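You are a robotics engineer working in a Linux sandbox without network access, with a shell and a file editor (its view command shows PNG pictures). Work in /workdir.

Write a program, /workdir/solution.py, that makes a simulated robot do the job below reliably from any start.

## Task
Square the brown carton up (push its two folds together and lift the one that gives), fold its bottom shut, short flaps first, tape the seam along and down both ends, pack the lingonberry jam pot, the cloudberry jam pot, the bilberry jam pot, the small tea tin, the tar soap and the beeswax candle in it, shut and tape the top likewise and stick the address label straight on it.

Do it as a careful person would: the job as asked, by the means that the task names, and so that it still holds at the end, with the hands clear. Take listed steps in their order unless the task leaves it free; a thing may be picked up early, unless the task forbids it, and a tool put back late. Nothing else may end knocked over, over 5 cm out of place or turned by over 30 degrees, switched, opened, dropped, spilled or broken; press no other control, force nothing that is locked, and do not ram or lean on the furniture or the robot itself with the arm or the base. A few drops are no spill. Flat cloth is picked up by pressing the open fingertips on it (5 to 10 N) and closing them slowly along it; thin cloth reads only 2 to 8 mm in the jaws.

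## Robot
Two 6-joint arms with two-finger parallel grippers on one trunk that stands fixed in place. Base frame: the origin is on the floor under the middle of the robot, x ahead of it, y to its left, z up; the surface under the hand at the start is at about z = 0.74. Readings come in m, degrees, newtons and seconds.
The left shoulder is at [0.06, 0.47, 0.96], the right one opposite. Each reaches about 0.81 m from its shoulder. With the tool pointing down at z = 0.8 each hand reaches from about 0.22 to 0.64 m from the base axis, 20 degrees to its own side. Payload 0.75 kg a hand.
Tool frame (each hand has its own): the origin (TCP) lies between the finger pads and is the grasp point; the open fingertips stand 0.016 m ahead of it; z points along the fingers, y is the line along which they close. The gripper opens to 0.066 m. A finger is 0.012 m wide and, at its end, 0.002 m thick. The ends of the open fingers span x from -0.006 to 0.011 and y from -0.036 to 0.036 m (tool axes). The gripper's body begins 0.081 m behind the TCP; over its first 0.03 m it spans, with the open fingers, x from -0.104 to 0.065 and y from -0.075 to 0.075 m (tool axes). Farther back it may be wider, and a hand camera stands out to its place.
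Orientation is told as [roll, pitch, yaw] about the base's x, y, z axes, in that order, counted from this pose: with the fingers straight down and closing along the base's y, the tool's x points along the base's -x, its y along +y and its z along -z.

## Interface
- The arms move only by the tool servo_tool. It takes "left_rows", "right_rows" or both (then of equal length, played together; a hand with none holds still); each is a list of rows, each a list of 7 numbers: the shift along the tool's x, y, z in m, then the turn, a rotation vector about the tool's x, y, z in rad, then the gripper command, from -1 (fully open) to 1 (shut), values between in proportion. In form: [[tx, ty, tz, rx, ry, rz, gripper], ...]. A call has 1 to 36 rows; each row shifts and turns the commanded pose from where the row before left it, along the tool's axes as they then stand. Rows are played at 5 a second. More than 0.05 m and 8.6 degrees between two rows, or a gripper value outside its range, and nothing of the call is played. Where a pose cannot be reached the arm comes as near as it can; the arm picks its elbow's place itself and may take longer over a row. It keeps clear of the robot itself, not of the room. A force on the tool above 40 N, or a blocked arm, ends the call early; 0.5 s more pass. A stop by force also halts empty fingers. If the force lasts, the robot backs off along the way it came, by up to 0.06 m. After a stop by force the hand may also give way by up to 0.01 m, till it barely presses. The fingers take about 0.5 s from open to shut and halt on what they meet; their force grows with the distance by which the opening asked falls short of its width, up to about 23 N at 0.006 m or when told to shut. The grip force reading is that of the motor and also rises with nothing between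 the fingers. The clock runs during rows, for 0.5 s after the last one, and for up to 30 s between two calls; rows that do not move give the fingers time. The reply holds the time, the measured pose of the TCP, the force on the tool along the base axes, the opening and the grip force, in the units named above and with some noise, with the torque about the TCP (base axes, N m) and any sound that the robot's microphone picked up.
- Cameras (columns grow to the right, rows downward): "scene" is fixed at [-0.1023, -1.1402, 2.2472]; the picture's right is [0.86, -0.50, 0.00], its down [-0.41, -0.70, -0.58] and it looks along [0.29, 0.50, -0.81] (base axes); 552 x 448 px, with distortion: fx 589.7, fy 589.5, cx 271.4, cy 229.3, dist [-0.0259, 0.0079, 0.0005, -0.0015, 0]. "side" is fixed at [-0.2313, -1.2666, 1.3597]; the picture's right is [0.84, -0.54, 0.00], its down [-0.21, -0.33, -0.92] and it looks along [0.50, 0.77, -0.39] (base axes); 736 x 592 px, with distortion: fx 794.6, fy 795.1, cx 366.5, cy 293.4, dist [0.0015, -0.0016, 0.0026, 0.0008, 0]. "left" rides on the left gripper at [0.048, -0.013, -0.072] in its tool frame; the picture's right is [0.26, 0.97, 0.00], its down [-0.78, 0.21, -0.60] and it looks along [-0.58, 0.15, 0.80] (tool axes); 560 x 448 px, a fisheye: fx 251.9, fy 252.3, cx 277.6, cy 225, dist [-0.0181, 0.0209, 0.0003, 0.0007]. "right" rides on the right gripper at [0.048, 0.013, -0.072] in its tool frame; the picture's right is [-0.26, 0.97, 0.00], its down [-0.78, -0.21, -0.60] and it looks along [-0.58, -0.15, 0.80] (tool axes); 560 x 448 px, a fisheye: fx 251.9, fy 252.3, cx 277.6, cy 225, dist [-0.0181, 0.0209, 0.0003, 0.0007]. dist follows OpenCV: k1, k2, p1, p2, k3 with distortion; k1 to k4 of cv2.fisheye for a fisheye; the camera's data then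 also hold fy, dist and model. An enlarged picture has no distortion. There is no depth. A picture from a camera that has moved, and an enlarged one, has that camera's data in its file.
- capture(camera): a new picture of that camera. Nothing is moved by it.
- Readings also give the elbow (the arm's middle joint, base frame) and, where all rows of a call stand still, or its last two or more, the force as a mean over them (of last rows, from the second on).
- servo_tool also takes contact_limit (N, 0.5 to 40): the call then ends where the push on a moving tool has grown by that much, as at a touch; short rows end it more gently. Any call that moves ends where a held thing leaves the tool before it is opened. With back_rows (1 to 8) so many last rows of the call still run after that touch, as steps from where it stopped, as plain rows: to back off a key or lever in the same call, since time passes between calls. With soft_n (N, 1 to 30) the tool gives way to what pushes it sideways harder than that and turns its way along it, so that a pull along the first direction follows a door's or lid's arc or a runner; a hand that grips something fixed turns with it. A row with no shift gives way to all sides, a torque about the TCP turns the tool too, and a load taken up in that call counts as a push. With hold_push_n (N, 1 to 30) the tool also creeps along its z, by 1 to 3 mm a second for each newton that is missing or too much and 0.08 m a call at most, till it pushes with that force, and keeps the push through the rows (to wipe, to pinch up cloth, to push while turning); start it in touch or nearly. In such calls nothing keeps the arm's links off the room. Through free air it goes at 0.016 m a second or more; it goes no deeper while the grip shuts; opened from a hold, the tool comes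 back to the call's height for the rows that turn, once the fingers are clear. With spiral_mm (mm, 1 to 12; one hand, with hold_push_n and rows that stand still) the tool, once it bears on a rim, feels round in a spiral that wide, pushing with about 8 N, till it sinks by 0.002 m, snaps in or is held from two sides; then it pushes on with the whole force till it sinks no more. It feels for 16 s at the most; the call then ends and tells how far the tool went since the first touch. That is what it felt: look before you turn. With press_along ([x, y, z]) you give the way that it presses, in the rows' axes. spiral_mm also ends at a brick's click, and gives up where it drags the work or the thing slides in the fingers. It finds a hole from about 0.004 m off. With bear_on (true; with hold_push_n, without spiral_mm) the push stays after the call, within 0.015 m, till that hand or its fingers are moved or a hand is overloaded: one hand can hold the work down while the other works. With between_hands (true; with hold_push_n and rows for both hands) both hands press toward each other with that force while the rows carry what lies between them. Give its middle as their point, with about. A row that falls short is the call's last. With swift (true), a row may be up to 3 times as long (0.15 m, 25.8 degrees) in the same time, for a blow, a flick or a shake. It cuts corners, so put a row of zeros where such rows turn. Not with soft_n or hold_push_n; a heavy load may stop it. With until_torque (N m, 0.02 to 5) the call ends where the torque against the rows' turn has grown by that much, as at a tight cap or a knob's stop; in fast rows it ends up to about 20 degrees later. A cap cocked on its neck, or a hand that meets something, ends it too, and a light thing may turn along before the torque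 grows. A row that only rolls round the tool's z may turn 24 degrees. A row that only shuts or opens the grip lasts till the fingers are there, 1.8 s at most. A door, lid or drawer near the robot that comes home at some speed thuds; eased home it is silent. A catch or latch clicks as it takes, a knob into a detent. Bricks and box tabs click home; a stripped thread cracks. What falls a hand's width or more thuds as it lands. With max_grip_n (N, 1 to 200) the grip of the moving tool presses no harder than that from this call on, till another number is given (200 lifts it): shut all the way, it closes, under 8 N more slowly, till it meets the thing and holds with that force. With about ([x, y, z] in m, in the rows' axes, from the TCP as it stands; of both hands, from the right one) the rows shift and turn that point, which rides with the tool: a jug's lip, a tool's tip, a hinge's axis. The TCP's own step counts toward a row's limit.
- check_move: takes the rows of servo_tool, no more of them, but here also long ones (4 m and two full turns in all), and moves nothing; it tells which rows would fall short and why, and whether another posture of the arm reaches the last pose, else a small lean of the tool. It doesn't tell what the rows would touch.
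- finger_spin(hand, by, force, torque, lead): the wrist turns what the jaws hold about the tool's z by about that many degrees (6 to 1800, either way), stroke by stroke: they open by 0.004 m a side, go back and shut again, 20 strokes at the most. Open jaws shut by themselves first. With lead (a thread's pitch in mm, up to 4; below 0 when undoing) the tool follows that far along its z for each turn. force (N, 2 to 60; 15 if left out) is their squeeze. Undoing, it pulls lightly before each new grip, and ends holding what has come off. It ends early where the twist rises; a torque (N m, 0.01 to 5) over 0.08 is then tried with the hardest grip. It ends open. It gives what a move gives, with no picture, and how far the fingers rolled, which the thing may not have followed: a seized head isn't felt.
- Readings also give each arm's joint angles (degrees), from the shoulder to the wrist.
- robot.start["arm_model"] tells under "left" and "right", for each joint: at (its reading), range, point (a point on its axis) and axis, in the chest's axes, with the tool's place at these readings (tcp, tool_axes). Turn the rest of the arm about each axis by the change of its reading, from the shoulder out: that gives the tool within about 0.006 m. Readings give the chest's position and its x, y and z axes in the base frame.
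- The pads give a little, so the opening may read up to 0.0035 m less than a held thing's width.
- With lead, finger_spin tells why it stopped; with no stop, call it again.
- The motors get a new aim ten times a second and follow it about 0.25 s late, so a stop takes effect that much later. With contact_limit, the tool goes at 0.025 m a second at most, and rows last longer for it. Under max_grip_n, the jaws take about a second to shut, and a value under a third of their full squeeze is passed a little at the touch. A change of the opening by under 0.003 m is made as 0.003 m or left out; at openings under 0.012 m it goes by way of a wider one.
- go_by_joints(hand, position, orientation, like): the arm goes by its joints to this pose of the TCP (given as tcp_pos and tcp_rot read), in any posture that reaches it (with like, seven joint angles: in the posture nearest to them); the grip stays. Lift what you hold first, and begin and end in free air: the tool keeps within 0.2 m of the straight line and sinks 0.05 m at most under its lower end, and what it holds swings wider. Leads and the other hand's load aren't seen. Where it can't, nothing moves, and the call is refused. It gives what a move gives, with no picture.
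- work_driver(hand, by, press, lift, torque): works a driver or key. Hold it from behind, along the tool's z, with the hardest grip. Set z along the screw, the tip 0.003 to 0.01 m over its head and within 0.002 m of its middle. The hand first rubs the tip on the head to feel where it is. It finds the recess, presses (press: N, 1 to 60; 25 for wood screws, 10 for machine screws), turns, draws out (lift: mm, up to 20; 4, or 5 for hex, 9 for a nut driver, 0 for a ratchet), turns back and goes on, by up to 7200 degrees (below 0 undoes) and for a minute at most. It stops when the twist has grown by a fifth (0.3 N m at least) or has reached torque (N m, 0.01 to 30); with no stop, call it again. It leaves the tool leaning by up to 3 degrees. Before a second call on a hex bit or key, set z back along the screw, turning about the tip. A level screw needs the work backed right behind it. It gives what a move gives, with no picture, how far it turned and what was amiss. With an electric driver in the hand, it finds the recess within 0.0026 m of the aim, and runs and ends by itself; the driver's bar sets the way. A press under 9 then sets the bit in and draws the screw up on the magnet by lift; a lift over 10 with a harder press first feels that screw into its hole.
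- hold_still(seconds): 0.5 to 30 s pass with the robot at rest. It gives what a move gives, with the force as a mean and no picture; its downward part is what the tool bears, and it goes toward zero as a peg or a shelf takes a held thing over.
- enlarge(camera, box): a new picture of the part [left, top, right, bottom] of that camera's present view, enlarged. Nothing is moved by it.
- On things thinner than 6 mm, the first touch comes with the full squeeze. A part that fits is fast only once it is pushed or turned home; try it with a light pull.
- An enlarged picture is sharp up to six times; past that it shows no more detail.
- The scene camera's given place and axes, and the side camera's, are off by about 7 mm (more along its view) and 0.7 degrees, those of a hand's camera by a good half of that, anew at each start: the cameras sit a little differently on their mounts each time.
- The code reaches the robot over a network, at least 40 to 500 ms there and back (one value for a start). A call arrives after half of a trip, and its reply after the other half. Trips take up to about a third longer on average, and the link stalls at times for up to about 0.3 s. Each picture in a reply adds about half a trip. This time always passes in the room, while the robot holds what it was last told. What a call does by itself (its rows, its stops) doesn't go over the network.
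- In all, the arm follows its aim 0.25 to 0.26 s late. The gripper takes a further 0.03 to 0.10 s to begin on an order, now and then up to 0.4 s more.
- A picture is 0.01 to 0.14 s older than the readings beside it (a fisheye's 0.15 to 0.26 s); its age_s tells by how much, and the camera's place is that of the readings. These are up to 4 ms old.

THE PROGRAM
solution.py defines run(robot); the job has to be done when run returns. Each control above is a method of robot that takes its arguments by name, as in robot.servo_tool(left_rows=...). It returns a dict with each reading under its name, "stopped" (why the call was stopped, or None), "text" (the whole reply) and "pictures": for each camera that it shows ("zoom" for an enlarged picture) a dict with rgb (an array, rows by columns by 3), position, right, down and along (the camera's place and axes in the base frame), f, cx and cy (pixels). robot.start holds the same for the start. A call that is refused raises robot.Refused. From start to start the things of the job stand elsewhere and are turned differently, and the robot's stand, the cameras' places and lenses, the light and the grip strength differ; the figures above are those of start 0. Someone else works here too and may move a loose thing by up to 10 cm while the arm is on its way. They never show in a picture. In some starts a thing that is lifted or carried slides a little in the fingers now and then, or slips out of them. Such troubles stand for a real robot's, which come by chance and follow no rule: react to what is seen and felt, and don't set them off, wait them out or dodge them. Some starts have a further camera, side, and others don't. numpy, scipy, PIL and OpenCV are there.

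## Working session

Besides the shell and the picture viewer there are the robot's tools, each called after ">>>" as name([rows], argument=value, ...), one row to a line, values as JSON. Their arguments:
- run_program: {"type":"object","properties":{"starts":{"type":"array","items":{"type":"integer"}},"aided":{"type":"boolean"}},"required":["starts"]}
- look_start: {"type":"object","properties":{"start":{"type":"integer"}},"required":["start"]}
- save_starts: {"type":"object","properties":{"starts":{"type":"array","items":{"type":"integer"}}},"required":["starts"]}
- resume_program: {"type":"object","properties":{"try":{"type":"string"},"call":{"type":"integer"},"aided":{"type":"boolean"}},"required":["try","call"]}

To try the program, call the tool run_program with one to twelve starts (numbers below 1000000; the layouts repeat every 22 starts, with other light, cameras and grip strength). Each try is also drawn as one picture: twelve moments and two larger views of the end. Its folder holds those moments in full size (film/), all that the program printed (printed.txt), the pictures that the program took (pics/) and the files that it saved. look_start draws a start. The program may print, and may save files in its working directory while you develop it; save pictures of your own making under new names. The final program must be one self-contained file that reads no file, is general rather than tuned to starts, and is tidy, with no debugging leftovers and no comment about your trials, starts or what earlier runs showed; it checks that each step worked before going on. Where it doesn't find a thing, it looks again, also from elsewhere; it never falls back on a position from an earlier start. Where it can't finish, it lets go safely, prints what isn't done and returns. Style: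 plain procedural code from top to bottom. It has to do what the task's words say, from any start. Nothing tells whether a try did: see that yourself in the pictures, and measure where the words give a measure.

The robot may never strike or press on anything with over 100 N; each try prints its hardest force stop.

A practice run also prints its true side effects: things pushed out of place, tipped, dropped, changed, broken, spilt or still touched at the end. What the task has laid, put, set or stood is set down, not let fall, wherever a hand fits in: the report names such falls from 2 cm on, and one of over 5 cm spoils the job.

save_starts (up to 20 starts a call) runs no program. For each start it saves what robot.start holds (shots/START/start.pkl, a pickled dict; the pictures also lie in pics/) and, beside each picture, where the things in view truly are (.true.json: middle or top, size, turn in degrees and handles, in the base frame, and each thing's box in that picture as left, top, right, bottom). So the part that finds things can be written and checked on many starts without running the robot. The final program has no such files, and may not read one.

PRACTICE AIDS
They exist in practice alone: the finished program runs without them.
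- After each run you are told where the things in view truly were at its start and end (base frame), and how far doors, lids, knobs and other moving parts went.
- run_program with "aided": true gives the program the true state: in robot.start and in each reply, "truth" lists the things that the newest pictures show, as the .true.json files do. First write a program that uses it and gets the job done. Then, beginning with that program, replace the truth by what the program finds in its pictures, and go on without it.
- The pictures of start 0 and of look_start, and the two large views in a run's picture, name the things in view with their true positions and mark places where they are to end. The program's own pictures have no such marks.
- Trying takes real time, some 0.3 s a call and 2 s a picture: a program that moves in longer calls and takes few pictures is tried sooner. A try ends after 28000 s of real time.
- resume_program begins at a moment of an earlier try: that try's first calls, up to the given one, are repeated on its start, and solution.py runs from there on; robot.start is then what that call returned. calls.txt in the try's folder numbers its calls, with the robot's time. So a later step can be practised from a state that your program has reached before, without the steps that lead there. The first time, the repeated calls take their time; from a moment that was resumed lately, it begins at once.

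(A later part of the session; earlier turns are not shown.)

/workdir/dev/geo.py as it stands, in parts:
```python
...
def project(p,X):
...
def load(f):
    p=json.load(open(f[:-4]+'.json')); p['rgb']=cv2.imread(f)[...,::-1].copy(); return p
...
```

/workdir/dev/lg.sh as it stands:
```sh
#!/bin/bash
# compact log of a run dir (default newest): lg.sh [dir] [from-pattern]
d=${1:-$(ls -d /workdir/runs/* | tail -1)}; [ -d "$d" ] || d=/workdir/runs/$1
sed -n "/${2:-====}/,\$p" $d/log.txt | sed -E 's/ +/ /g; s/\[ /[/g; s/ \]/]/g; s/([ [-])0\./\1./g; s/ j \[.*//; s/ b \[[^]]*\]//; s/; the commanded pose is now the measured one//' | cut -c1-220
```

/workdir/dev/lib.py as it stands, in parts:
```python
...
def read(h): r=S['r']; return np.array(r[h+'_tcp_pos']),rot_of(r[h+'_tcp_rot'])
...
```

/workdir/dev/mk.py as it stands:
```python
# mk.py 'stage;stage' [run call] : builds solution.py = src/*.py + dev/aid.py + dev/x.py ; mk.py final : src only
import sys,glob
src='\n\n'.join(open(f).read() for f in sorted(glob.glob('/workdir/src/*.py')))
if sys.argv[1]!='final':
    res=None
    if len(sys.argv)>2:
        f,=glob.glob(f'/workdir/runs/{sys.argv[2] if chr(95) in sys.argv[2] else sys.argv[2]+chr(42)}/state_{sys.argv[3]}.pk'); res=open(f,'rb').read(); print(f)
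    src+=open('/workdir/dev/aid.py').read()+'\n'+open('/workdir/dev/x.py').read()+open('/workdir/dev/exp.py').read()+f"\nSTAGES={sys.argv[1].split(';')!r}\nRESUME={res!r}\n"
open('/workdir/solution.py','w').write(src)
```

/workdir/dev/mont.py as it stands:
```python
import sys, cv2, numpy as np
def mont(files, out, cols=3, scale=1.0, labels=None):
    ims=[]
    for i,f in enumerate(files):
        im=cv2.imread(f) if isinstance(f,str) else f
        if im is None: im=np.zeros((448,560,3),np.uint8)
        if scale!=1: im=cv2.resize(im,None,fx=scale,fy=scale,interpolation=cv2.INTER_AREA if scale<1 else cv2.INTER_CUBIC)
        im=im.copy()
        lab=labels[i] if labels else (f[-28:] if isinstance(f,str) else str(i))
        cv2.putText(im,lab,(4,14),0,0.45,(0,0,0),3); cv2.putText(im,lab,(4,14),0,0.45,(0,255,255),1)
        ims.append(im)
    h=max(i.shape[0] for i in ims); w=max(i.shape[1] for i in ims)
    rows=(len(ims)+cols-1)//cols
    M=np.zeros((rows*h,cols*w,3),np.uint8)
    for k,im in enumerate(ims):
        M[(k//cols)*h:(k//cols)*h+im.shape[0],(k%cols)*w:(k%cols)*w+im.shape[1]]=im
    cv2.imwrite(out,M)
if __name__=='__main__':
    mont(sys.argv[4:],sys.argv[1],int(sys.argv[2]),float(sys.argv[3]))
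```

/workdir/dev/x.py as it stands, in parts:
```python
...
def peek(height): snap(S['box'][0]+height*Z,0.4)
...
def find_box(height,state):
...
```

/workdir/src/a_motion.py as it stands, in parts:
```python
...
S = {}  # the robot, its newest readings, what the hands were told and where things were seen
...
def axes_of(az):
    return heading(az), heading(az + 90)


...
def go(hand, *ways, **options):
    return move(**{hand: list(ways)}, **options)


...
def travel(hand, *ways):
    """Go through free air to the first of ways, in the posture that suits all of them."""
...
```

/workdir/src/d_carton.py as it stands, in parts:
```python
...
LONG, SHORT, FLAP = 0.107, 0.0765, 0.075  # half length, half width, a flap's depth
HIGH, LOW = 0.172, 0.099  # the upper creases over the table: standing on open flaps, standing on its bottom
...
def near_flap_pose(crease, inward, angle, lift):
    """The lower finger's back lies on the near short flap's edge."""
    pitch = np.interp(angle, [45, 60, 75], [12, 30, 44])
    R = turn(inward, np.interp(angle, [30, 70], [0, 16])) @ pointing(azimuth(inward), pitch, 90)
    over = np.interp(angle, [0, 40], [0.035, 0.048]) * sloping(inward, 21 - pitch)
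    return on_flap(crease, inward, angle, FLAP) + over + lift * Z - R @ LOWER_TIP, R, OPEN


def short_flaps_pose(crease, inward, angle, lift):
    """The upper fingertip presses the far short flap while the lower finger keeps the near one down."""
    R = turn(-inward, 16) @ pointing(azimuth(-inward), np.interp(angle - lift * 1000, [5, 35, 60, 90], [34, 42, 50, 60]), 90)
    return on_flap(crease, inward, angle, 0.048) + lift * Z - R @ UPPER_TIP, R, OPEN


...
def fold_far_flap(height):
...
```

>>> run_program(starts=[11,1,8,2], aided=true)

```text
start 11: the program ran to its end; ended at 251 s after 176 calls; force stops 0; side effects: none; picture: runs/076_start11/film.png
truly, at the start (base frame, m): brown carton middle [0.463, -0.125, 0.742], turned -96.0 degrees; lingonberry jam pot middle [0.582, 0.04, 0.771], turned -177.0 degrees; brown carton inside top [0.422, -0.121, 0.818], turned -96.0 degrees; cloudberry jam pot middle [0.36, 0.078, 0.771], turned 178.0 degrees; bilberry jam pot middle [0.352, 0.171, 0.771], turned 70.0 degrees; small tea tin middle [0.45, 0.185, 0.774], turned -1.0 degrees; tar soap middle [0.494, 0.282, 0.753], turned -86.0 degrees; beeswax candle middle [0.452, 0.042, 0.769], turned -46.0 degrees; address label middle [0.625, 0.159, 0.815], turned -93.0 degrees; brown carton left bottom flap middle [0.384, -0.087, 0.748], turned to 0.0 degrees (shut 90.0, open 0.0); brown carton front bottom flap middle [0.378, -0.117, 0.742], turned to 0.0 degrees (shut 90.0, open 0.0); brown carton left wall middle [0.466, -0.095, 0.748], turned to 2.0 degrees (shut 90.0, open 0.0); brown carton back bottom flap middle [0.363, -0.266, 0.751], turned to 0.0 degrees (shut 90.0, open 0.0); brown carton right bottom flap middle [0.364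, -0.296, 0.744], turned to -0.0 degrees (shut 90.0, open 0.0); brown carton back wall middle [0.449, -0.274, 0.751], turned to 178.0 degrees (shut 90.0, open 0.0); brown carton right wall middle [0.446, -0.304, 0.744], turned to 2.0 degrees (shut 90.0, open 0.0)
truly, at the end (base frame, m): brown carton middle [0.38, -0.044, 0.864], turned -179.0 degrees; lingonberry jam pot middle [0.582, 0.04, 0.771], turned -177.0 degrees; brown carton inside top [0.382, -0.121, 0.906], turned -179.0 degrees; cloudberry jam pot middle [0.636, -0.401, 0.771], turned -166.0 degrees; bilberry jam pot middle [0.31, 0.177, 0.771], turned 69.0 degrees; small tea tin middle [0.448, 0.202, 0.774], turned 1.0 degrees; tar soap middle [0.494, 0.282, 0.753], turned -86.0 degrees; beeswax candle middle [0.338, -0.589, 0.769], turned -62.0 degrees; address label middle [0.625, 0.159, 0.815], turned -93.0 degrees; brown carton front bottom flap middle [0.38, -0.051, 0.95], turned to 10.2 degrees (shut 90.0, open 0.0); brown carton back bottom flap middle [0.384, -0.199, 0.95], turned to -1.4 degrees (shut 90.0, open 0.0); brown carton left bottom flap middle [0.452, -0.12, 0.919], turned to 73.5 degrees (shut 90.0, open 0.0); brown carton left wall middle [0.489, -0.119, 0.864], turned to 90.1 degrees (shut 90.0, open 0.0); brown carton right bottom flap middle [0.312, -0.123, 0.918], turned to 75.7 degrees (shut 90.0, open 0.0); brown carton back wall middle [0.384, -0.198, 0.864], turned to 89.9 degrees (shut 90.0, open 0.0); brown carton right wall middle [0.275, -0.124, 0.864], turned to 90.1 degrees (shut 90.0, open 0.0)
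truly, parts that move: brown carton left bottom flap turns from 90 (shut) to 0 (open) degrees: 0 at the start, 0 to 109.2 on the way, 73.5 at the end; brown carton front bottom flap turns from 90 (shut) to 0 (open) degrees: 0 at the start, 0 to 35.7 on the way, 10.2 at the end; brown carton left wall turns from 90 (shut) to 0 (open) degrees: 2 at the start, 2 to 135 on the way, 90.1 at the end; brown carton back bottom flap turns from 90 (shut) to 0 (open) degrees: 0 at the start, -1.4 to 0.1 on the way, -1.4 at the end; brown carton right bottom flap turns from 90 (shut) to 0 (open) degrees: -0 at the start, -0 to 104 on the way, 75.7 at the end; brown carton back wall turns from 90 (shut) to 0 (open) degrees: 178 at the start, 45 to 178 on the way, 89.9 at the end; brown carton right wall turns from 90 (shut) to 0 (open) degrees: 2 at the start, 2 to 135 on the way, 90.1 at the end; brown carton left top flap turns from 90 (shut) to 0 (open) degrees: 0 at the start, 0 to 0.4 on the way, 0.4 at the end
GAVE UP shut_flaps(HIGH) jam

start 1: the program ran to its end; ended at 326 s after 217 calls; force stops 1, the hardest at 40 N; side effects: none; picture: runs/076_start1/film.png
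truly, at the start (base frame, m): brown carton middle [0.45, -0.275, 0.742], turned -90.0 degrees; lingonberry jam pot middle [0.496, -0.118, 0.771], turned -61.0 degrees; brown carton inside top [0.408, -0.275, 0.818], turned -90.0 degrees; cloudberry jam pot middle [0.36, 0.163, 0.771], turned -85.0 degrees; bilberry jam pot middle [0.488, 0.052, 0.771], turned -6.0 degrees; small tea tin middle [0.408, -0.104, 0.774], turned 112.0 degrees; tar soap middle [0.363, 0.079, 0.753], turned 65.0 degrees; beeswax candle middle [0.442, -0.015, 0.769], turned 81.0 degrees; address label middle [0.605, -0.02, 0.815], turned -90.0 degrees; brown carton front bottom flap middle [0.364, -0.275, 0.742], turned to 0.0 degrees (shut 90.0, open 0.0); brown carton left bottom flap middle [0.367, -0.245, 0.748], turned to 0.0 degrees (shut 90.0, open 0.0); brown carton back bottom flap middle [0.363, -0.425, 0.751], turned to 0.0 degrees (shut 90.0, open 0.0); brown carton left wall middle [0.45, -0.245, 0.748], turned to 2.0 degrees (shut 90.0, open 0.0); brown carton back wall middle [0.45, -0.425, 0.751], turned to 178.0 degrees (shut 90.0, open 0.0); brown carton right bottom flap middle [0.367, -0.455, 0.744], turned to -0.0 degrees (shut 90.0, open 0.0); brown carton right wall middle [0.45, -0.455, 0.744], turned to 2.0 degrees (shut 90.0, open 0.0)
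truly, at the end (base frame, m): brown carton middle [0.379, -0.042, 0.864], turned 175.0 degrees; lingonberry jam pot middle [0.623, -0.554, 0.771], turned -91.0 degrees; brown carton inside top [0.373, -0.118, 0.906], turned 175.0 degrees; cloudberry jam pot middle [0.344, 0.219, 0.764], turned -162.0 degrees; bilberry jam pot middle [0.491, 0.059, 0.771], turned -3.0 degrees; small tea tin middle [0.633, -0.439, 0.774], turned 127.0 degrees; tar soap middle [0.276, -0.61, 0.753], turned 77.0 degrees; beeswax candle middle [0.628, -0.369, 0.769], turned 66.0 degrees; address label middle [0.605, -0.02, 0.815], turned -90.0 degrees; brown carton front bottom flap middle [0.379, -0.041, 0.95], turned to -1.4 degrees (shut 90.0, open 0.0); brown carton back bottom flap middle [0.36, -0.195, 0.95], turned to -1.3 degrees (shut 90.0, open 0.0); brown carton left bottom flap middle [0.448, -0.123, 0.934], turned to 48.5 degrees (shut 90.0, open 0.0); brown carton left wall middle [0.476, -0.127, 0.864], turned to 87.4 degrees (shut 90.0, open 0.0); brown carton right bottom flap middle [0.298, -0.114, 0.924], turned to 66.1 degrees (shut 90.0, open 0.0); brown carton back wall middle [0.36, -0.194, 0.864], turned to 92.6 degrees (shut 90.0, open 0.0); brown carton right wall middle [0.263, -0.11, 0.864], turned to 87.4 degrees (shut 90.0, open 0.0)
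truly, parts that move: brown carton front bottom flap turns from 90 (shut) to 0 (open) degrees: 0 at the start, -1.4 to 8 on the way, -1.4 at the end; brown carton left bottom flap turns from 90 (shut) to 0 (open) degrees: 0 at the start, 0 to 103.5 on the way, 48.5 at the end; brown carton back bottom flap turns from 90 (shut) to 0 (open) degrees: 0 at the start, -4.9 to 4.4 on the way, -1.3 at the end; brown carton left wall turns from 90 (shut) to 0 (open) degrees: 2 at the start, 2 to 135 on the way, 87.4 at the end; brown carton back wall turns from 90 (shut) to 0 (open) degrees: 178 at the start, 45 to 178 on the way, 92.6 at the end; brown carton right bottom flap turns from 90 (shut) to 0 (open) degrees: -0 at the start, -0.1 to 111.6 on the way, 66.1 at the end; brown carton right wall turns from 90 (shut) to 0 (open) degrees: 2 at the start, 2 to 135 on the way, 87.4 at the end; brown carton right top flap turns from 90 (shut) to 0 (open) degrees: -0 at the start, -0 to -0 on the way, -0 at the end
GAVE UP shut_flaps(HIGH) jam

start 8: the program ran to its end; ended at 306 s after 248 calls; force stops 0; side effects: none; picture: runs/076_start8/film.png
truly, at the start (base frame, m): lingonberry jam pot middle [0.513, 0.073, 0.771], turned -123.0 degrees; brown carton inside top [0.443, -0.351, 0.818], turned -88.0 degrees; cloudberry jam pot middle [0.487, -0.115, 0.771], turned 52.0 degrees; bilberry jam pot middle [0.356, 0.177, 0.771], turned 168.0 degrees; small tea tin middle [0.507, -0.029, 0.774], turned -132.0 degrees; tar soap middle [0.381, 0.001, 0.753], turned 27.0 degrees; beeswax candle middle [0.397, -0.099, 0.769], turned -47.0 degrees; address label middle [0.605, -0.02, 0.815], turned -90.0 degrees; brown carton left bottom flap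 middle [0.401, -0.322, 0.748], turned to 0.0 degrees (shut 90.0, open 0.0); brown carton front bottom flap middle [0.399, -0.353, 0.742], turned to 0.0 degrees (shut 90.0, open 0.0); brown carton left wall middle [0.484, -0.319, 0.748], turned to 2.0 degrees (shut 90.0, open 0.0); brown carton left top flap middle [0.566, -0.316, 0.748], turned to 0.0 degrees (shut 90.0, open 0.0); brown carton back bottom flap middle [0.404, -0.502, 0.751], turned to 0.0 degrees (shut 90.0, open 0.0); brown carton front top flap middle [0.571, -0.346, 0.742], turned to 0.0 degrees (shut 90.0, open 0.0); brown carton back wall middle [0.491, -0.499, 0.751], turned to 178.0 degrees (shut 90.0, open 0.0); brown carton right bottom flap middle [0.41, -0.532, 0.744], turned to -0.0 degrees (shut 90.0, open 0.0)
truly, at the end (base frame, m): 
truly, parts that move: brown carton left bottom flap turns from 90 (shut) to 0 (open) degrees: 0 at the start, 0 to 0 on the way, 0 at the end; brown carton front bottom flap turns from 90 (shut) to 0 (open) degrees: 0 at the start, 0 to 0 on the way, 0 at the end; brown carton left wall turns from 90 (shut) to 0 (open) degrees: 2 at the start, 2 to 2 on the way, 2 at the end; brown carton left top flap turns from 90 (shut) to 0 (open) degrees: 0 at the start, 0 to 0 on the way, 0 at the end; brown carton back bottom flap turns from 90 (shut) to 0 (open) degrees: 0 at the start, 0 to 0 on the way, 0 at the end; brown carton front top flap turns from 90 (shut) to 0 (open) degrees: 0 at the start, 0 to 0 on the way, 0 at the end; brown carton back wall turns from 90 (shut) to 0 (open) degrees: 178 at the start, 178 to 178 on the way, 178 at the end; brown carton right bottom flap turns from 90 (shut) to 0 (open) degrees: -0 at the start, -0 to -0 on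 the way, -0 at the end
GAVE UP place_carton the carton could not be brought within reach

start 2: the program ran to its end; ended at 492 s after 291 calls; force stops 1, the hardest at 46 N; side effects: none; picture: runs/076_start2/film.png
truly, at the start (base frame, m): brown carton middle [0.341, -0.328, 0.742], turned -5.0 degrees; lingonberry jam pot middle [0.535, -0.13, 0.771], turned -99.0 degrees; brown carton inside top [0.337, -0.37, 0.818], turned -5.0 degrees; cloudberry jam pot middle [0.344, -0.113, 0.771], turned -146.0 degrees; bilberry jam pot middle [0.382, -0.026, 0.771], turned -110.0 degrees; small tea tin middle [0.3, 0.042, 0.774], turned 50.0 degrees; tar soap middle [0.398, 0.157, 0.753], turned 53.0 degrees; beeswax candle middle [0.415, 0.076, 0.769], turned -7.0 degrees; address label middle [0.51, -0.022, 0.815], turned -89.0 degrees; label feeder middle [0.536, -0.021, 0.777], turned -89.0 degrees; brown carton back bottom flap middle [0.483, -0.426, 0.751], turned to 0.0 degrees (shut 90.0, open 0.0); brown carton front bottom flap middle [0.334, -0.414, 0.742], turned to 0.0 degrees (shut 90.0, open 0.0); brown carton left bottom flap middle [0.304, -0.408, 0.748], turned to 0.0 degrees (shut 90.0, open 0.0); brown carton right bottom flap middle [0.513, -0.425, 0.744], turned to -0.0 degrees (shut 90.0, open 0.0); red tape gun middle [0.414, -0.603, 0.769], turned 14.0 degrees; brown carton back wall middle [0.49, -0.34, 0.751], turned to 178.0 degrees (shut 90.0, open 0.0)
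truly, at the end (base frame, m): brown carton middle [0.452, -0.273, 0.742], turned -170.0 degrees; lingonberry jam pot middle [0.463, -0.727, 0.771], turned -114.0 degrees; brown carton inside top [0.445, -0.231, 0.819], turned -170.0 degrees; cloudberry jam pot middle [0.328, -0.739, 0.764], turned 162.0 degrees; bilberry jam pot middle [0.555, -0.682, 0.771], turned -95.0 degrees; small tea tin middle [0.234, -0.547, 0.774], turned 44.0 degrees; tar soap middle [0.398, 0.157, 0.753], turned 53.0 degrees; beeswax candle middle [0.526, 0.126, 0.769], turned 8.0 degrees; address label middle [0.519, -0.024, 0.815], turned -70.0 degrees; brown carton back bottom flap middle [0.308, -0.214, 0.833], turned to -26.8 degrees (shut 90.0, open 0.0); brown carton back wall middle [0.322, -0.295, 0.816], turned to 152.1 degrees (shut 90.0, open 0.0); brown carton back top flap middle [0.337, -0.38, 0.819], turned to -3.9 degrees (shut 90.0, open 0.0); brown carton right wall middle [0.283, -0.302, 0.777], turned to 27.9 degrees (shut 90.0, open 0.0); brown carton right bottom flap middle [0.268, -0.221, 0.777], turned to -0.2 degrees (shut 90.0, open 0.0); brown carton left wall middle [0.491, -0.266, 0.781], turned to 27.9 degrees (shut 90.0, open 0.0); brown carton left bottom flap middle [0.477, -0.185, 0.78], turned to 0.3 degrees (shut 90.0, open 0.0)
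truly, parts that move: brown carton back bottom flap turns from 90 (shut) to 0 (open) degrees: 0 at the start, -55.2 to 0 on the way, -26.8 at the end; brown carton front bottom flap turns from 90 (shut) to 0 (open) degrees: 0 at the start, 0 to 1.2 on the way, 0.2 at the end; brown carton left bottom flap turns from 90 (shut) to 0 (open) degrees: 0 at the start, 0 to 0.3 on the way, 0.3 at the end; brown carton right bottom flap turns from 90 (shut) to 0 (open) degrees: -0 at the start, -0.2 to -0 on the way, -0.2 at the end; brown carton back wall turns from 90 (shut) to 0 (open) degrees: 178 at the start, 45 to 178 on the way, 152.1 at the end; brown carton left wall turns from 90 (shut) to 0 (open) degrees: 2 at the start, 2 to 94.3 on the way, 27.9 at the end; brown carton left top flap turns from 90 (shut) to 0 (open) degrees: 0 at the start, 0 to 11.3 on the way, 11.3 at the end; brown carton front top flap turns from 90 (shut) to 0 (open) degrees: 0 at the start, 0 to 1.1 on the way, 1.1 at the end
GAVE UP st box tipped
```

```bash
cd /workdir && for s in 11 1; do bash dev/lg.sh 076_start$s '====  shut' | cut -c1-150 | grep -v "travel:\|look_at"; done; bash dev/lg.sh 076_start8 '====  place' | cut -c1-150 | grep -E "carton \(|drag_flat|swing" | head -24; python3 dev/mont.py v/a.png 3 0.8 $(ls runs/076_start11/p*shut*side.png | tail -3) $(ls runs/076_start1/p*shut*side.png | tail -3)
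```

```text
==== shut_flaps(HIGH) 152 t204 20:57:50
 detour right (0.06, 0)
[154] t208 T fold_far_flap:815 r p [.519 -.117 1.067] e [-1 -3 -10] [-1 1 0] F [-7 -10 -2] gap 66
[155] t209 fold_far_flap:816 r p [.52 -.115 1.027] e [0 -1 -5] [-1 1 -1] F [2 1 4] gap 66
[156] t214 fold_far_flap:817 r p [.46 -.113 .922] e [-1 -1 -2] [-1 0 0] F [-6 -8 2] gap 65
[157] t218 fold_far_flap:818 r p [.456 -.108 1.079] e [0 3 -22] [-2 1 0] F [1 2 -5] gap 66
 detour right (0.06, 0)
 @162 bb=0 K=91 fb=0 lb=56 L=89 rb=-0 R=89 [.394, -.046, .864] 178.0 90
 box far [.389 -.123 .74] -2.0
[164] t225 T fold_near_and_left_flaps:832 l p [.468 .029 1.052] e [-1 0 -5] [1 0 0] F [0 0 3] gap 0
 detour right (0.06, .06)
[167] t230 T fold_near_and_left_flaps:835 r p [.31 -.108 1.085] e [1 -2 -2] [0 1 0] F [0 1 4] gap 66
[168] t231 fold_near_and_left_flaps:836 r p [.31 -.109 1.041] e [1 -3 -1] [0 0 0] F [0 1 3] gap 66
[169] t238 fold_near_and_left_flaps:837 r p [.411 -.112 .903] e [1 -3 1] [0 0 0] F [-2 -4 7] gap 66
 @170 bb=-1 K=91 fb=0 lb=100 L=89 rb=104 R=89 [.39, -.04, .864] -179.0 90
[171] t240 fold_near_and_left_flaps:839 l p [.466 -.05 1.008] e [-1 1 -4] [0 0 0] F [2 0 4] gap 0
[172] t244 fold_near_and_left_flaps:840 l p [.468 -.092 .996] e [2 1 19] [-2 0 1] F [-4 4 14] gap 0
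[173] t246 fold_near_and_left_flaps:843 l p [.47 -.052 1.052] e [4 -2 -34] [2 2 0] F [2 -2 -7] gap 0
[174] t248 fold_near_and_left_flaps:844 r p [.405 -.118 .934] e [-5 -1 -18] [-1 1 0] F [1 2 -5] gap 65
[175] t251 fold_near_and_left_flaps:845 r p [.405 -.259 1.073] e [0 3 -9] [-1 1 0] F [7 5 2] gap 66
 @176 bb=-1 K=90 fb=10 lb=74 L=90 rb=76 R=90 [.38, -.044, .864] -179.0 90
GAVE UP jam
==== end 176 t251 20:58:41
==== shut_flaps(HIGH) 193 t276 20:59:07
 detour right (0.06, 0)
[195] t280 T fold_far_flap:815 r p [.503 -.102 1.066] e [-2 -2 -12] [-1 2 0] F [-8 -10 -2] gap 66
[196] t282 fold_far_flap:816 r p [.505 -.102 1.028] e [0 -1 -5] [0 1 0] F [1 1 4] gap 66
[197] t287 fold_far_flap:817 r p [.441 -.096 .919] e [-4 1 -5] [0 0 0] F [-6 -6 1] gap 65
[198] t291 fold_far_flap:818 r p [.44 -.095 1.079] e [0 2 -22] [-2 1 0] F [1 0 -5] gap 66
 detour right (0.06, 0)
 @203 bb=-1 K=93 fb=-0 lb=53 L=87 rb=1 R=87 [.382, -.034, .864] 176.0 90
 box far [.373 -.11 .74] -4.0
[205] t299 T fold_near_and_left_flaps:832 l p [.457 .038 1.052] e [-2 -1 -5] [1 0 0] F [1 0 4] gap 0
 detour right (0.06, .06)
[208] t304 T fold_near_and_left_flaps:835 r p [.293 -.092 1.084] e [0 -1 -3] [0 1 0] F [-1 1 4] gap 66
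[209] t306 fold_near_and_left_flaps:836 r p [.294 -.093 1.04] e [0 -2 -2] [0 1 -1] F [-1 2 4] gap 66
[210] t313 fold_near_and_left_flaps:837 r p [.393 -.1 .898] e [-1 -3 -4] [-1 0 0] F [-3 -3 5] gap 65
 @211 bb=-1 K=91 fb=-0 lb=53 L=89 rb=111 R=89 [.381, -.035, .864] -180.0 90
[212] t315 fold_near_and_left_flaps:839 l p [.453 -.042 1.006] e [0 0 -6] [1 0 0] F [1 0 4] gap 0
[213] t318 fold_near_and_left_flaps:840 l p [.459 -.076 .998] e [8 7 21] [-2 0 1] F [-9 12 16] gap 0
[214] t321 fold_near_and_left_flaps:843 l p [.457 -.042 1.056] e [4 -1 -31] [2 2 0] F [1 -1 -6] gap 0
[215] t323 fold_near_and_left_flaps:844 r p [.389 -.108 .933] e [-5 -3 -19] [-2 1 0] F [1 1 -6] gap 66
[216] t326 fold_near_and_left_flaps:845 r p [.386 -.247 1.074] e [2 2 -8] [-1 1 0] F [7 6 1] gap 66
 @217 bb=-1 K=93 fb=-1 lb=48 L=87 rb=66 R=87 [.379, -.042, .864] 175.0 90
GAVE UP jam
==== end 217 t326 20:59:55
 carton (array([.485, -.349, .74]), -88.0)
[88] t126 T drag_flat_carton:617 r p [.487 -.423 .845] e [-1 1 -1] [0 0 0] F [1 1 4] gap 66
[95] t136 drag_flat_carton:620 r p [.401 -.262 .769] e [7 -7 2] [0 0 0] F [4 -2 10] gap 66
[96] t137 drag_flat_carton:620 r p [.4 -.26 .769] e [6 -5 2] [0 0 0] F [10 -1 10] gap 66
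[97] t139 drag_flat_carton:622 r p [.394 -.263 .855] e [-16 6 -13] [-1 2 0] F [0 0 -6] gap 66
 carton (array([.485, -.349, .74]), -88.0)
[102] t142 T drag_flat_carton:617 r p [.486 -.425 .844] e [-1 -1 -2] [0 0 0] F [1 -1 4] gap 66
[110] t152 drag_flat_carton:620 r p [.403 -.261 .762] e [9 -6 -1] [0 0 -1] F [2 -4 12] gap 65
[111] t154 drag_flat_carton:620 r p [.396 -.253 .762] e [2 2 -1] [0 0 0] F [5 -1 9] gap 65
[112] t155 drag_flat_carton:622 r p [.389 -.257 .844] e [-15 1 -17] [-2 2 1] F [0 1 -6] gap 66
 carton (array([.485, -.349, .74]), -88.0)
[117] t158 T drag_flat_carton:617 r p [.486 -.425 .844] e [-2 -1 -2] [0 0 0] F [0 0 3] gap 66
[127] t171 drag_flat_carton:620 r p [.409 -.278 .756] e [15 -24 2] [-1 -1 -1] F [4 -10 10] gap 66
[128] t172 drag_flat_carton:620 r p [.397 -.258 .757] e [3 -3 2] [0 0 0] F [5 -12 10] gap 66
[129] t174 drag_flat_carton:622 r p [.39 -.261 .843] e [-21 21 -12] [0 2 1] F [1 0 -6] gap 66
 carton (array([.485, -.349, .74]), -88.0)
[134] t177 T drag_flat_carton:617 r p [.486 -.425 .844] e [-1 -1 -2] [0 0 0] F [1 -1 3] gap 66
[144] t190 drag_flat_carton:620 r p [.41 -.279 .756] e [16 -24 2] [-1 -1 -1] F [6 -9 9] gap 66
[145] t192 drag_flat_carton:620 r p [.391 -.248 .757] e [-3 7 2] [0 0 1] F [2 -7 10] gap 66
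[146] t193 drag_flat_carton:622 r p [.385 -.252 .843] e [-16 12 -12] [0 2 0] F [1 1 -6] gap 66
 carton (array([.485, -.349, .74]), -88.0)
[151] t196 T drag_flat_carton:617 r p [.486 -.425 .844] e [-2 -1 -2] [0 0 0] F [1 1 4] gap 66
[161] t209 drag_flat_carton:620 r p [.41 -.28 .757] e [16 -25 1] [-1 -1 -1] F [3 -12 12] gap 66
[162] t210 drag_flat_carton:620 r p [.395 -.256 .757] e [1 -1 1] [0 0 0] F [1 -10 10] gap 66
```

View /workdir/v/a.png

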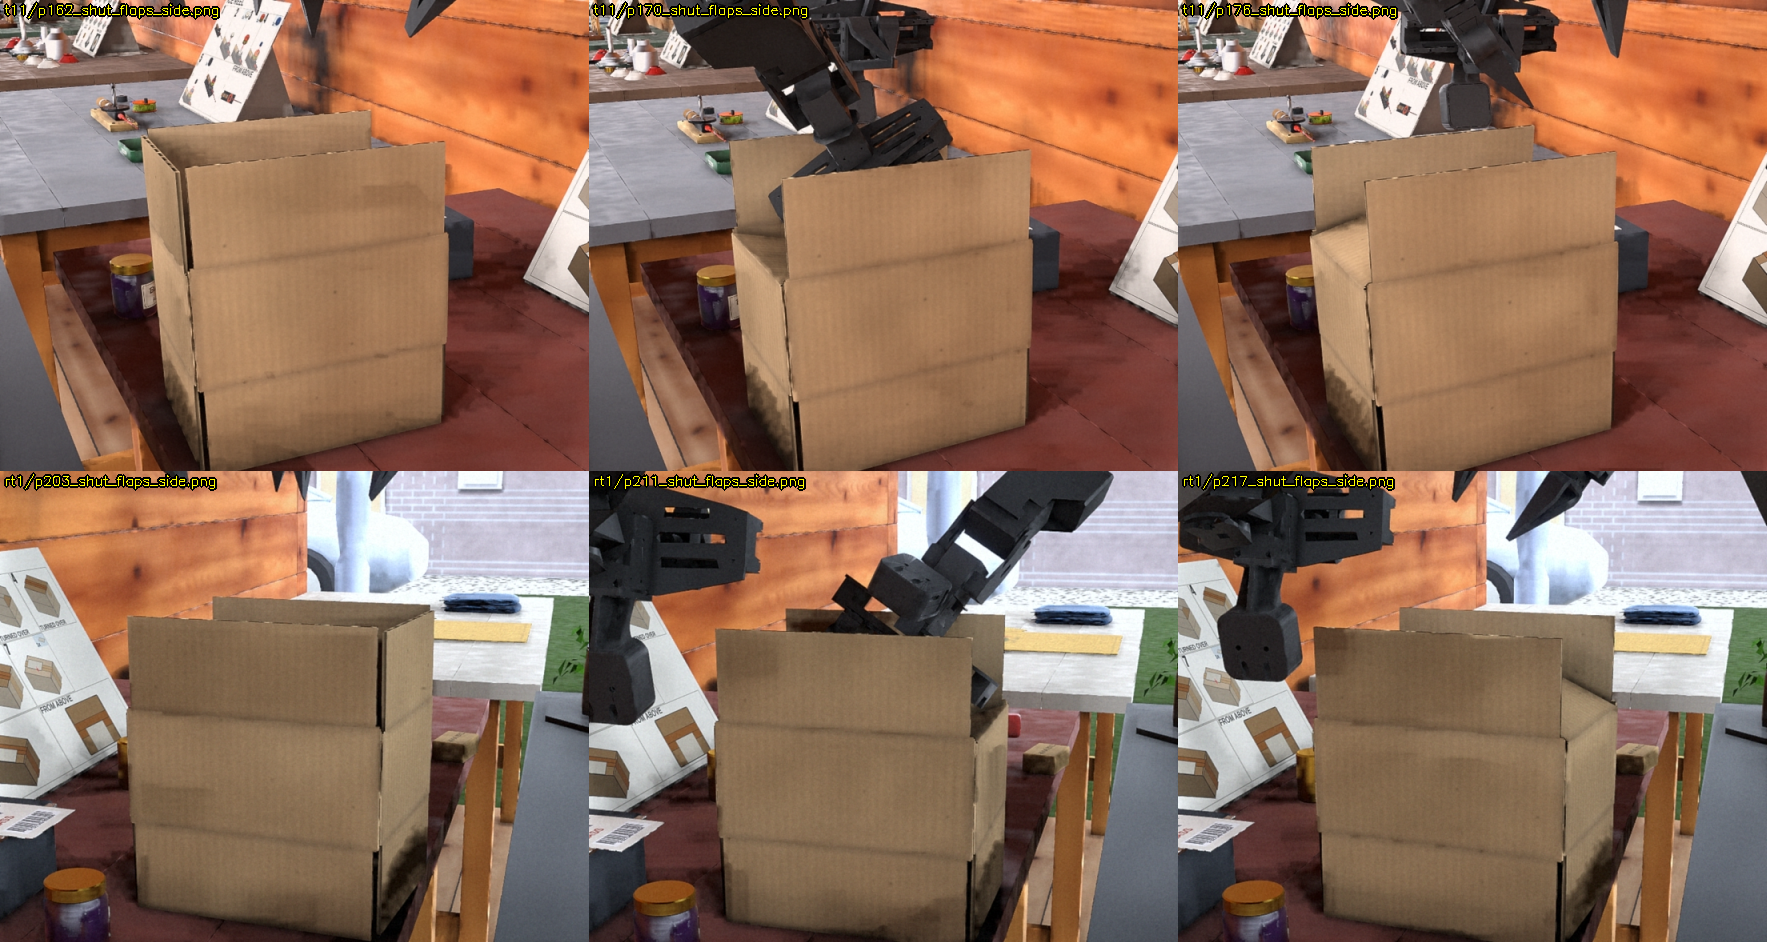

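```bash
cd /workdir && cat > dev/ov.py <<'E'
# overlay read hand outline + true box on a picture
import sys,numpy as np,cv2,json
sys.path.insert(0,'/workdir/dev'); import geo,glob
G={}; exec('\n'.join(open(f).read() for f in sorted(glob.glob('/workdir/src/*.py'))),G)
from scipy.spatial.transform import Rotation
out=[]
for f in sys.argv[1:]:
    p=geo.load(f); im=cv2.resize(p['rgb'][...,::-1],None,fx=1,fy=1).copy(); n=p['now']
    for h in('left','right'):
        R=Rotation.from_euler('xyz',n[h+'_tcp_rot'],degrees=True).as_matrix()@G['STRAIGHT_DOWN']; P=np.array(n[h+'_tcp_pos'])
        pts=G['hand_outline'](n[h+'_finger_gap'])@R.T+P
        for i,(u,v) in enumerate(geo.project(p,pts)): cv2.circle(im,(int(u),int(v)),2,(0,255,255) if i<4 else (0,255,0) if i<16 else (0,0,255) if i<36 else (255,0,255),-1)
    T={t['name']:t for t in p['truth']}
    if 'brown carton' in T and 'brown carton back wall' in T:
        a=np.array(T['brown carton']['centre']);b=np.array(T['brown carton back wall']['centre']);c=(a+b)/2;e=G['heading'](T['brown carton']['yaw']);
        for s in(-1,1):
            for w in(a,b):
                for z in(-.123,-.048,.048,.123):
                    u,v=geo.project(p,w+s*.105*e+[0,0,z])[0]; cv2.drawMarker(im,(int(u),int(v)),(255,255,0),0,9)
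    out.append(im)
H=max(i.shape[0] for i in out); cv2.imwrite('/workdir/v/a.png',np.hstack([cv2.copyMakeBorder(i,0,H-i.shape[0],0,0,0) for i in out]))
E
python3 dev/ov.py runs/076_start11/p170*side.png runs/076_start1/p211*side.png
```

```text
(no output)
```

View /workdir/v/a.png

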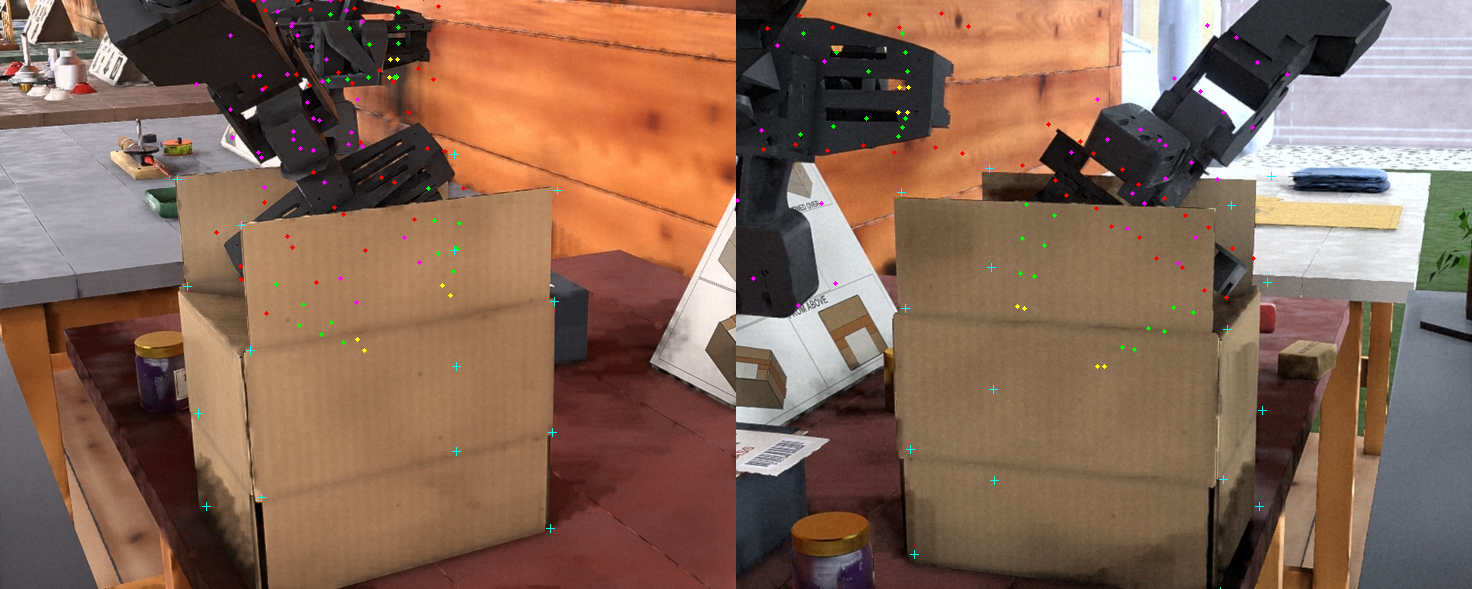

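```bash
cd /workdir && sed -n '/====  place/,$p' runs/076_start8/log.txt | head -14 | cut -c1-170;  sed -n '/====  place/,$p' runs/075_start8/log.txt | head -16 | cut -c1-170; bash dev/lg.sh 076_start2 '====  place' | cut -c1-150 | grep -E "carton \(|swing|GAVE|@|stand_up|!!" | awk 'NR<60'; cat > dev/exp.py <<'E'
def trace():
    height=HIGH
    fold_far_flap(height); find_box(height,'far')
    c, az = S['box']
    e, f = axes_of(az)
    near, far = (c + s * LONG * e + 0.012 * f + (height - 0.004) * Z for s in (-1, 1))
    path = [near_flap_pose(near, e, *step) for step in [(0, 0.06), (0, 0.015)] + [(a, -0.007) for a in range(0, 51, 10)]]
    path += [short_flaps_pose(far, -e, *step) for step in ((55, 0.055), (55, 0.025), (55, 0), (70, -0.003), (80, -0.005), (90, -0.005))]
    travel('right', *path)
    go('right', path[1])
    for i,j in ((2,5),(5,8),(8,9),(9,10),(10,11),(11,12),(12,14)):
        go('right', *path[i:j], speed=0.04); peek(height)
E
python3 dev/mk.py trace 076_start1 193
```

```text
====  place_carton 83 t123 20:55:57
[84] t124 T find_carton:1180 r p [ 0.466 -0.424  1.014] e [ -1   0 -16] [0 3 0] b [0 0 0] F [ 2  0 -4] gap 66 j [ 6 12 84  0 87  6]
  @87 bb=0 bt=0 K=178 rb=-0 rt=-0 R=2 [0.485, -0.349, 0.742] -88.0 0
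   carton (array([ 0.485, -0.349,  0.74 ]), -88.0)
[88] t126 T drag_flat_carton:617 r p [ 0.487 -0.423  0.845] e [-1  1 -1] [0 0 0] b [0 0 0] F [1 1 4] gap 66 j [ 6 25 98  0 58  5]
[89] t127 touch_down:605 r p [ 0.486 -0.423  0.793] e [-2  1 -2] [0 0 0] b [0 0 0] F [2 0 3] gap 66 j [  6  30 100   0  50   5]
[90] t128 feel:595 r p [ 0.487 -0.424  0.78 ] e [-1  0  0] [0 0 0] b [ 1 -1  2] F [0 1 3] gap 66 j [  6  32 101   0  48   4]
[91] t129 feel:595 r p [ 0.487 -0.424  0.776] e [-1  0 -1] [0 0 0] b [ 1 -1  2] F [1 0 4] gap 66 j [  6  33 101   0  47   4]
[92] t130 feel:595 r p [ 0.487 -0.424  0.772] e [-1  0  0] [0 0 0] b [ 1 -1  2] F [1 0 4] gap 66 j [  6  33 101   0  47   4]
[93] t131 feel:595 r p [ 0.487 -0.424  0.77 ] e [0 0 1] [0 0 0] b [ 1 -1  2] F [0 0 9] gap 66 j [  6  33 101   0  46   4]
[94] t132 feel:595 r p [ 0.488 -0.425  0.769] e [ 0 -1  5] [0 0 0] b [ 1 -1  2] F [-6  0 16] gap 66 j [  6  33 101   0  46   4]
[95] t136 drag_flat_carton:620 r p [ 0.401 -0.262  0.769] e [ 7 -7  2] [0 0 0] b [ 1 -1  2] F [ 4 -2 10] gap 66 j [ 32  29 109   0  42  29]
[96] t137 drag_flat_carton:620 r p [ 0.4   -0.26   0.769] e [ 6 -5  2] [0 0 0] b [-5  5  2] F [10 -1 10] gap 66 j [ 32  29 109   0  42  30]
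[97] t139 drag_flat_carton:622 r p [ 0.394 -0.263  0.855] e [-16   6 -13] [-1  2  0] b [-10   9   2] F [ 0  0 -6] gap 66 j [ 32  19 106   0  58  30]
====  place_carton 71 t108 20:38:02
[72] t110 T find_carton:1139 r p [ 0.467 -0.424  1.014] e [ -1   0 -16] [0 2 0] b [0 0 0] F [ 3  0 -4] gap 66 j [ 6 12 84  0 87  6]
  @75 bb=0 bt=0 K=178 fb=0 lb=0 L=2 R=2 [0.485, -0.349, 0.742] -88.0 0
   carton (array([ 0.485, -0.349,  0.74 ]), -88.0)
[76] t112 T drag_flat_carton:585 r p [ 0.486 -0.424  0.845] e [-1  0 -1] [0 0 0] b [0 0 0] F [0 0 4] gap 66 j [ 6 25 98  0 57  5]
[77] t113 touch_down:573 r p [ 0.487 -0.424  0.794] e [-1  0 -1] [0 0 0] b [0 0 0] F [ 1 -1  4] gap 66 j [  6  30 100   0  50   5]
[78] t114 feel:563 r p [ 0.487 -0.424  0.779] e [-1  0 -1] [0 0 0] b [1 0 1] F [2 0 4] gap 66 j [  6  32 101   0  48   4]
[79] t115 feel:563 r p [ 0.486 -0.424  0.776] e [-1  0 -1] [0 0 0] b [1 0 1] F [1 1 4] gap 66 j [  6  32 101   0  47   4]
[80] t116 feel:563 r p [ 0.486 -0.424  0.771] e [-2  0 -1] [0 0 0] b [1 0 1] F [0 1 4] gap 66 j [  6  33 101   0  46   4]
[81] t117 feel:563 r p [ 0.486 -0.424  0.77 ] e [-1  0  2] [0 0 0] b [1 0 1] F [-2  0  9] gap 66 j [  6  33 101   0  46   4]
[82] t118 feel:563 r p [ 0.487 -0.425  0.769] e [-1 -1  5] [0 0 0] b [1 0 1] F [-6  0 18] gap 66 j [  6  33 101   0  46   4]
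[83] t122 drag_flat_carton:588 r p [ 0.399 -0.26   0.769] e [ 5 -6  1] [ 0 -1  1] b [1 0 1] F [ 2 -1 10] gap 66 j [ 32  29 109   0  41  30]
[84] t123 drag_flat_carton:588 r p [ 0.398 -0.26   0.769] e [ 4 -5  1] [ 0 -1  0] b [-3  4  1] F [ 4 -3  7] gap 66 j [ 32  29 109   0  41  30]
[85] t125 drag_flat_carton:590 r p [ 0.391 -0.264  0.855] e [-14   4 -13] [-1  2  0] b [-7  9  1] F [ 1  1 -6] gap 66 j [ 32  18 106   0  58  30]
[86] t126 T find_carton:1139 r p [ 0.373 -0.256  1.016] e [ -1  -1 -14] [-1  2  0] b [0 0 0] F [ 2  1 -5] gap 66 j [34  6 92  0 85 34]
  @89 bb=0 K=178 fb=0 lb=0 L=2 rb=0 R=2 [0.395, -0.183, 0.742] -88.0 0
 @164 bb=0 K=178 fb=0 ft=0 lb=0 lt=0 L=2 [.341, -.328, .742] -5.0 0
 carton (array([.341, -.328, .74]), -5.0)
 @178 bt=0 K=178 fb=0 ft=0 lb=0 lt=0 L=2 [.324, -.272, .742] 3.0 0
 carton (array([.324, -.272, .74]), 3.0)
[180] t314 T swing_flat_carton:643 r p [.517 -.119 .848] e [-5 -6 -9] [-1 1 -1] F [-9 -7 2] gap 0
[181] t315 swing_flat_carton:644 r p [.521 -.115 .772] e [-1 -2 -5] [-1 1 0] F [1 1 4] gap 0
[182] t320 swing_flat_carton:646 r p [.559 -.232 .76] e [-15 42 3] [1 0 4] F [4 12 5] gap 0
[183] t322 swing_flat_carton:647 r p [.563 -.235 .837] e [-7 -3 -19] [-1 2 0] F [0 0 -7] gap 0
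 @188 bb=0 K=178 fb=0 lb=0 L=2 rb=0 R=2 [.33, -.232, .742] -42.0 0
 carton (array([.33 , -.232, .74]), -42.0)
[190] t330 T swing_flat_carton:643 r p [.578 -.264 .85] e [-7 -1 -9] [-1 2 0] F [-12 -4 2] gap 0
[191] t332 swing_flat_carton:644 r p [.582 -.262 .775] e [-3 1 -4] [0 1 0] F [3 2 4] gap 0
[192] t337 swing_flat_carton:646 r p [.512 -.399 .759] e [4 15 0] [0 -1 1] F [12 7 1] gap 0
[193] t339 swing_flat_carton:647 r p [.53 -.383 .841] e [-6 -2 -17] [0 2 0] F [1 0 -6] gap 0
 @198 bb=0 bt=0 K=178 fb=0 lb=0 rb=0 R=2 [.368, -.206, .742] -89.0 0
 carton (array([.368, -.206, .74]), -89.0)
 @212 bb=0 bt=0 K=178 fb=0 lb=0 L=2 R=2 [.385, -.195, .742] -94.0 0
 carton (array([.385, -.195, .74]), -94.0)
GAVE WAY True .007
 @236 K=168 lb=0 lt=1 L=12 rt=-0 R=12 [.39, -.174, .742] -97.0 0
 @252 K=164 lb=0 lt=1 L=16 rb=0 rt=-0 R=16 [.389, -.171, .742] -98.0 0
 @254 K=155 lb=0 lt=1 L=25 rb=0 rt=-0 R=25 [.39, -.172, .742] -97.0 0
 @256 K=145 lb=0 lt=2 L=35 rb=0 rt=-0 R=35 [.39, -.173, .742] -97.0 0
 @258 K=135 lb=0 lt=3 L=45 rb=0 rt=-0 R=45 [.391, -.173, .742] -97.0 0
 @260 K=118 lb=0 lt=5 L=62 rb=0 rt=-0 R=62 [.391, -.173, .742] -97.0 0
 @262 K=105 lb=0 lt=6 L=75 rb=0 rt=-0 R=75 [.391, -.173, .742] -98.0 0
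 @264 K=96 lb=0 lt=2 L=84 rb=0 rt=-0 R=84 [.388, -.172, .742] -100.0 0
[267] !! ['stopped in row 13 (right hand): the force on the tool passed its limit at 46 N (the readings are from after the stop); the commanded pose i
 @268 bb=0 bt=-18 K=45 ft=0 rb=0 rt=-0 R=135 [.379, -.209, .745] -101.0 2
 @274 bb=0 K=95 lb=0 L=85 rb=0 R=85 [.373, -.195, .742] -102.0 0
[276] t463 T stand_up:749 r p [.218 -.179 .978] e [1 -4 -4] [-1 1 0] F [1 -8 2] gap 66
[277] t464 stand_up:750 r p [.217 -.175 .901] e [0 0 -1] [0 0 0] F [-1 3 4] gap 66
[278] !! ["right hand out of reach, approached as far as the arm can: row 3 (row 3: the arm would meet the robot's body; short by .01 m and 1.0 degree
[278] t466 stand_up:752 r p [.25 -.181 .899] e [0 0 0] [0 0 0] F [-1 2 3] gap 66
[279] t468 stand_up:753 r p [.25 -.182 .898] e [0 0 -1] [-1 0 0] F [-2 1 3] gap 3
[281] t477 stand_up:754 r p [.319 -.199 .956] e [2 -3 1] [0 0 1] F [2 2 5] gap 2
[282] t480 stand_up:757 r p [.317 -.194 .912] e [0 3 1] [0 0 0] F [2 1 6] gap 2
[283] t482 stand_up:758 r p [.317 -.194 .91] e [0 2 -1] [0 0 0] F [1 2 4] gap 40
 @291 bb=-27 bt=-4 K=152 lb=0 L=28 rb=-0 R=28 [.452, -.273, .742] -170.0 0
GAVE UP box tipped
/workdir/runs/076_start1/state_193.pk
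```

>>> resume_program(try="076_start1", call=193, aided=true)

```text
start 1: the program ran to its end; ended at 316 s after 28 calls; force stops 1, the hardest at 40 N; side effects: parcel right bottom is still touched; picture: runs/077_start1/film.png
truly, at the start (base frame, m): brown carton middle [0.45, -0.275, 0.742], turned -90.0 degrees; lingonberry jam pot middle [0.496, -0.118, 0.771], turned -61.0 degrees; brown carton inside top [0.408, -0.275, 0.818], turned -90.0 degrees; cloudberry jam pot middle [0.36, 0.163, 0.771], turned -85.0 degrees; bilberry jam pot middle [0.488, 0.052, 0.771], turned -6.0 degrees; small tea tin middle [0.408, -0.104, 0.774], turned 112.0 degrees; tar soap middle [0.363, 0.079, 0.753], turned 65.0 degrees; beeswax candle middle [0.442, -0.015, 0.769], turned 81.0 degrees; address label middle [0.605, -0.02, 0.815], turned -90.0 degrees; brown carton front bottom flap middle [0.364, -0.275, 0.742], turned to 0.0 degrees (shut 90.0, open 0.0); brown carton left bottom flap middle [0.367, -0.245, 0.748], turned to 0.0 degrees (shut 90.0, open 0.0); brown carton back bottom flap middle [0.363, -0.425, 0.751], turned to 0.0 degrees (shut 90.0, open 0.0); brown carton left wall middle [0.45, -0.245, 0.748], turned to 2.0 degrees (shut 90.0, open 0.0); brown carton back wall middle [0.45, -0.425, 0.751], turned to 178.0 degrees (shut 90.0, open 0.0); brown carton right bottom flap middle [0.367, -0.455, 0.744], turned to -0.0 degrees (shut 90.0, open 0.0); brown carton right wall middle [0.45, -0.455, 0.744], turned to 2.0 degrees (shut 90.0, open 0.0)
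truly, at the end (base frame, m): brown carton middle [0.381, -0.034, 0.864], turned -180.0 degrees; lingonberry jam pot middle [0.623, -0.554, 0.771], turned -91.0 degrees; brown carton inside top [0.381, -0.111, 0.906], turned -180.0 degrees; cloudberry jam pot middle [0.344, 0.219, 0.764], turned -162.0 degrees; bilberry jam pot middle [0.491, 0.059, 0.771], turned -3.0 degrees; small tea tin middle [0.633, -0.439, 0.774], turned 127.0 degrees; tar soap middle [0.276, -0.61, 0.753], turned 77.0 degrees; beeswax candle middle [0.628, -0.369, 0.769], turned 66.0 degrees; address label middle [0.605, -0.02, 0.815], turned -90.0 degrees; brown carton front bottom flap middle [0.381, -0.034, 0.95], turned to -0.4 degrees (shut 90.0, open 0.0); brown carton right bottom flap middle [0.309, -0.112, 0.895], turned to 111.0 degrees (shut 90.0, open 0.0); brown carton left bottom flap middle [0.457, -0.11, 0.931], turned to 52.6 degrees (shut 90.0, open 0.0); brown carton back wall middle [0.379, -0.188, 0.864], turned to 91.1 degrees (shut 90.0, open 0.0); brown carton left wall middle [0.487, -0.11, 0.864], turned to 88.9 degrees (shut 90.0, open 0.0); brown carton back bottom flap middle [0.379, -0.188, 0.95], turned to -1.3 degrees (shut 90.0, open 0.0); brown carton right wall middle [0.273, -0.112, 0.864], turned to 88.9 degrees (shut 90.0, open 0.0)
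truly, parts that move: brown carton front bottom flap turns from 90 (shut) to 0 (open) degrees: 0 at the start, -0.4 to 1.4 on the way, -0.4 at the end; brown carton left bottom flap turns from 90 (shut) to 0 (open) degrees: 0 at the start, 0 to 103.5 on the way, 52.6 at the end; brown carton back bottom flap turns from 90 (shut) to 0 (open) degrees: 0 at the start, -4.9 to 4.4 on the way, -1.3 at the end; brown carton left wall turns from 90 (shut) to 0 (open) degrees: 2 at the start, 2 to 135 on the way, 88.9 at the end; brown carton back wall turns from 90 (shut) to 0 (open) degrees: 178 at the start, 45 to 178 on the way, 91.1 at the end; brown carton right bottom flap turns from 90 (shut) to 0 (open) degrees: -0 at the start, -0.1 to 111 on the way, 111 at the end; brown carton right wall turns from 90 (shut) to 0 (open) degrees: 2 at the start, 2 to 135 on the way, 88.9 at the end; brown carton right top flap turns from 90 (shut) to 0 (open) degrees: -0 at the start, -0 to -0 on the way, -0 at the end
```

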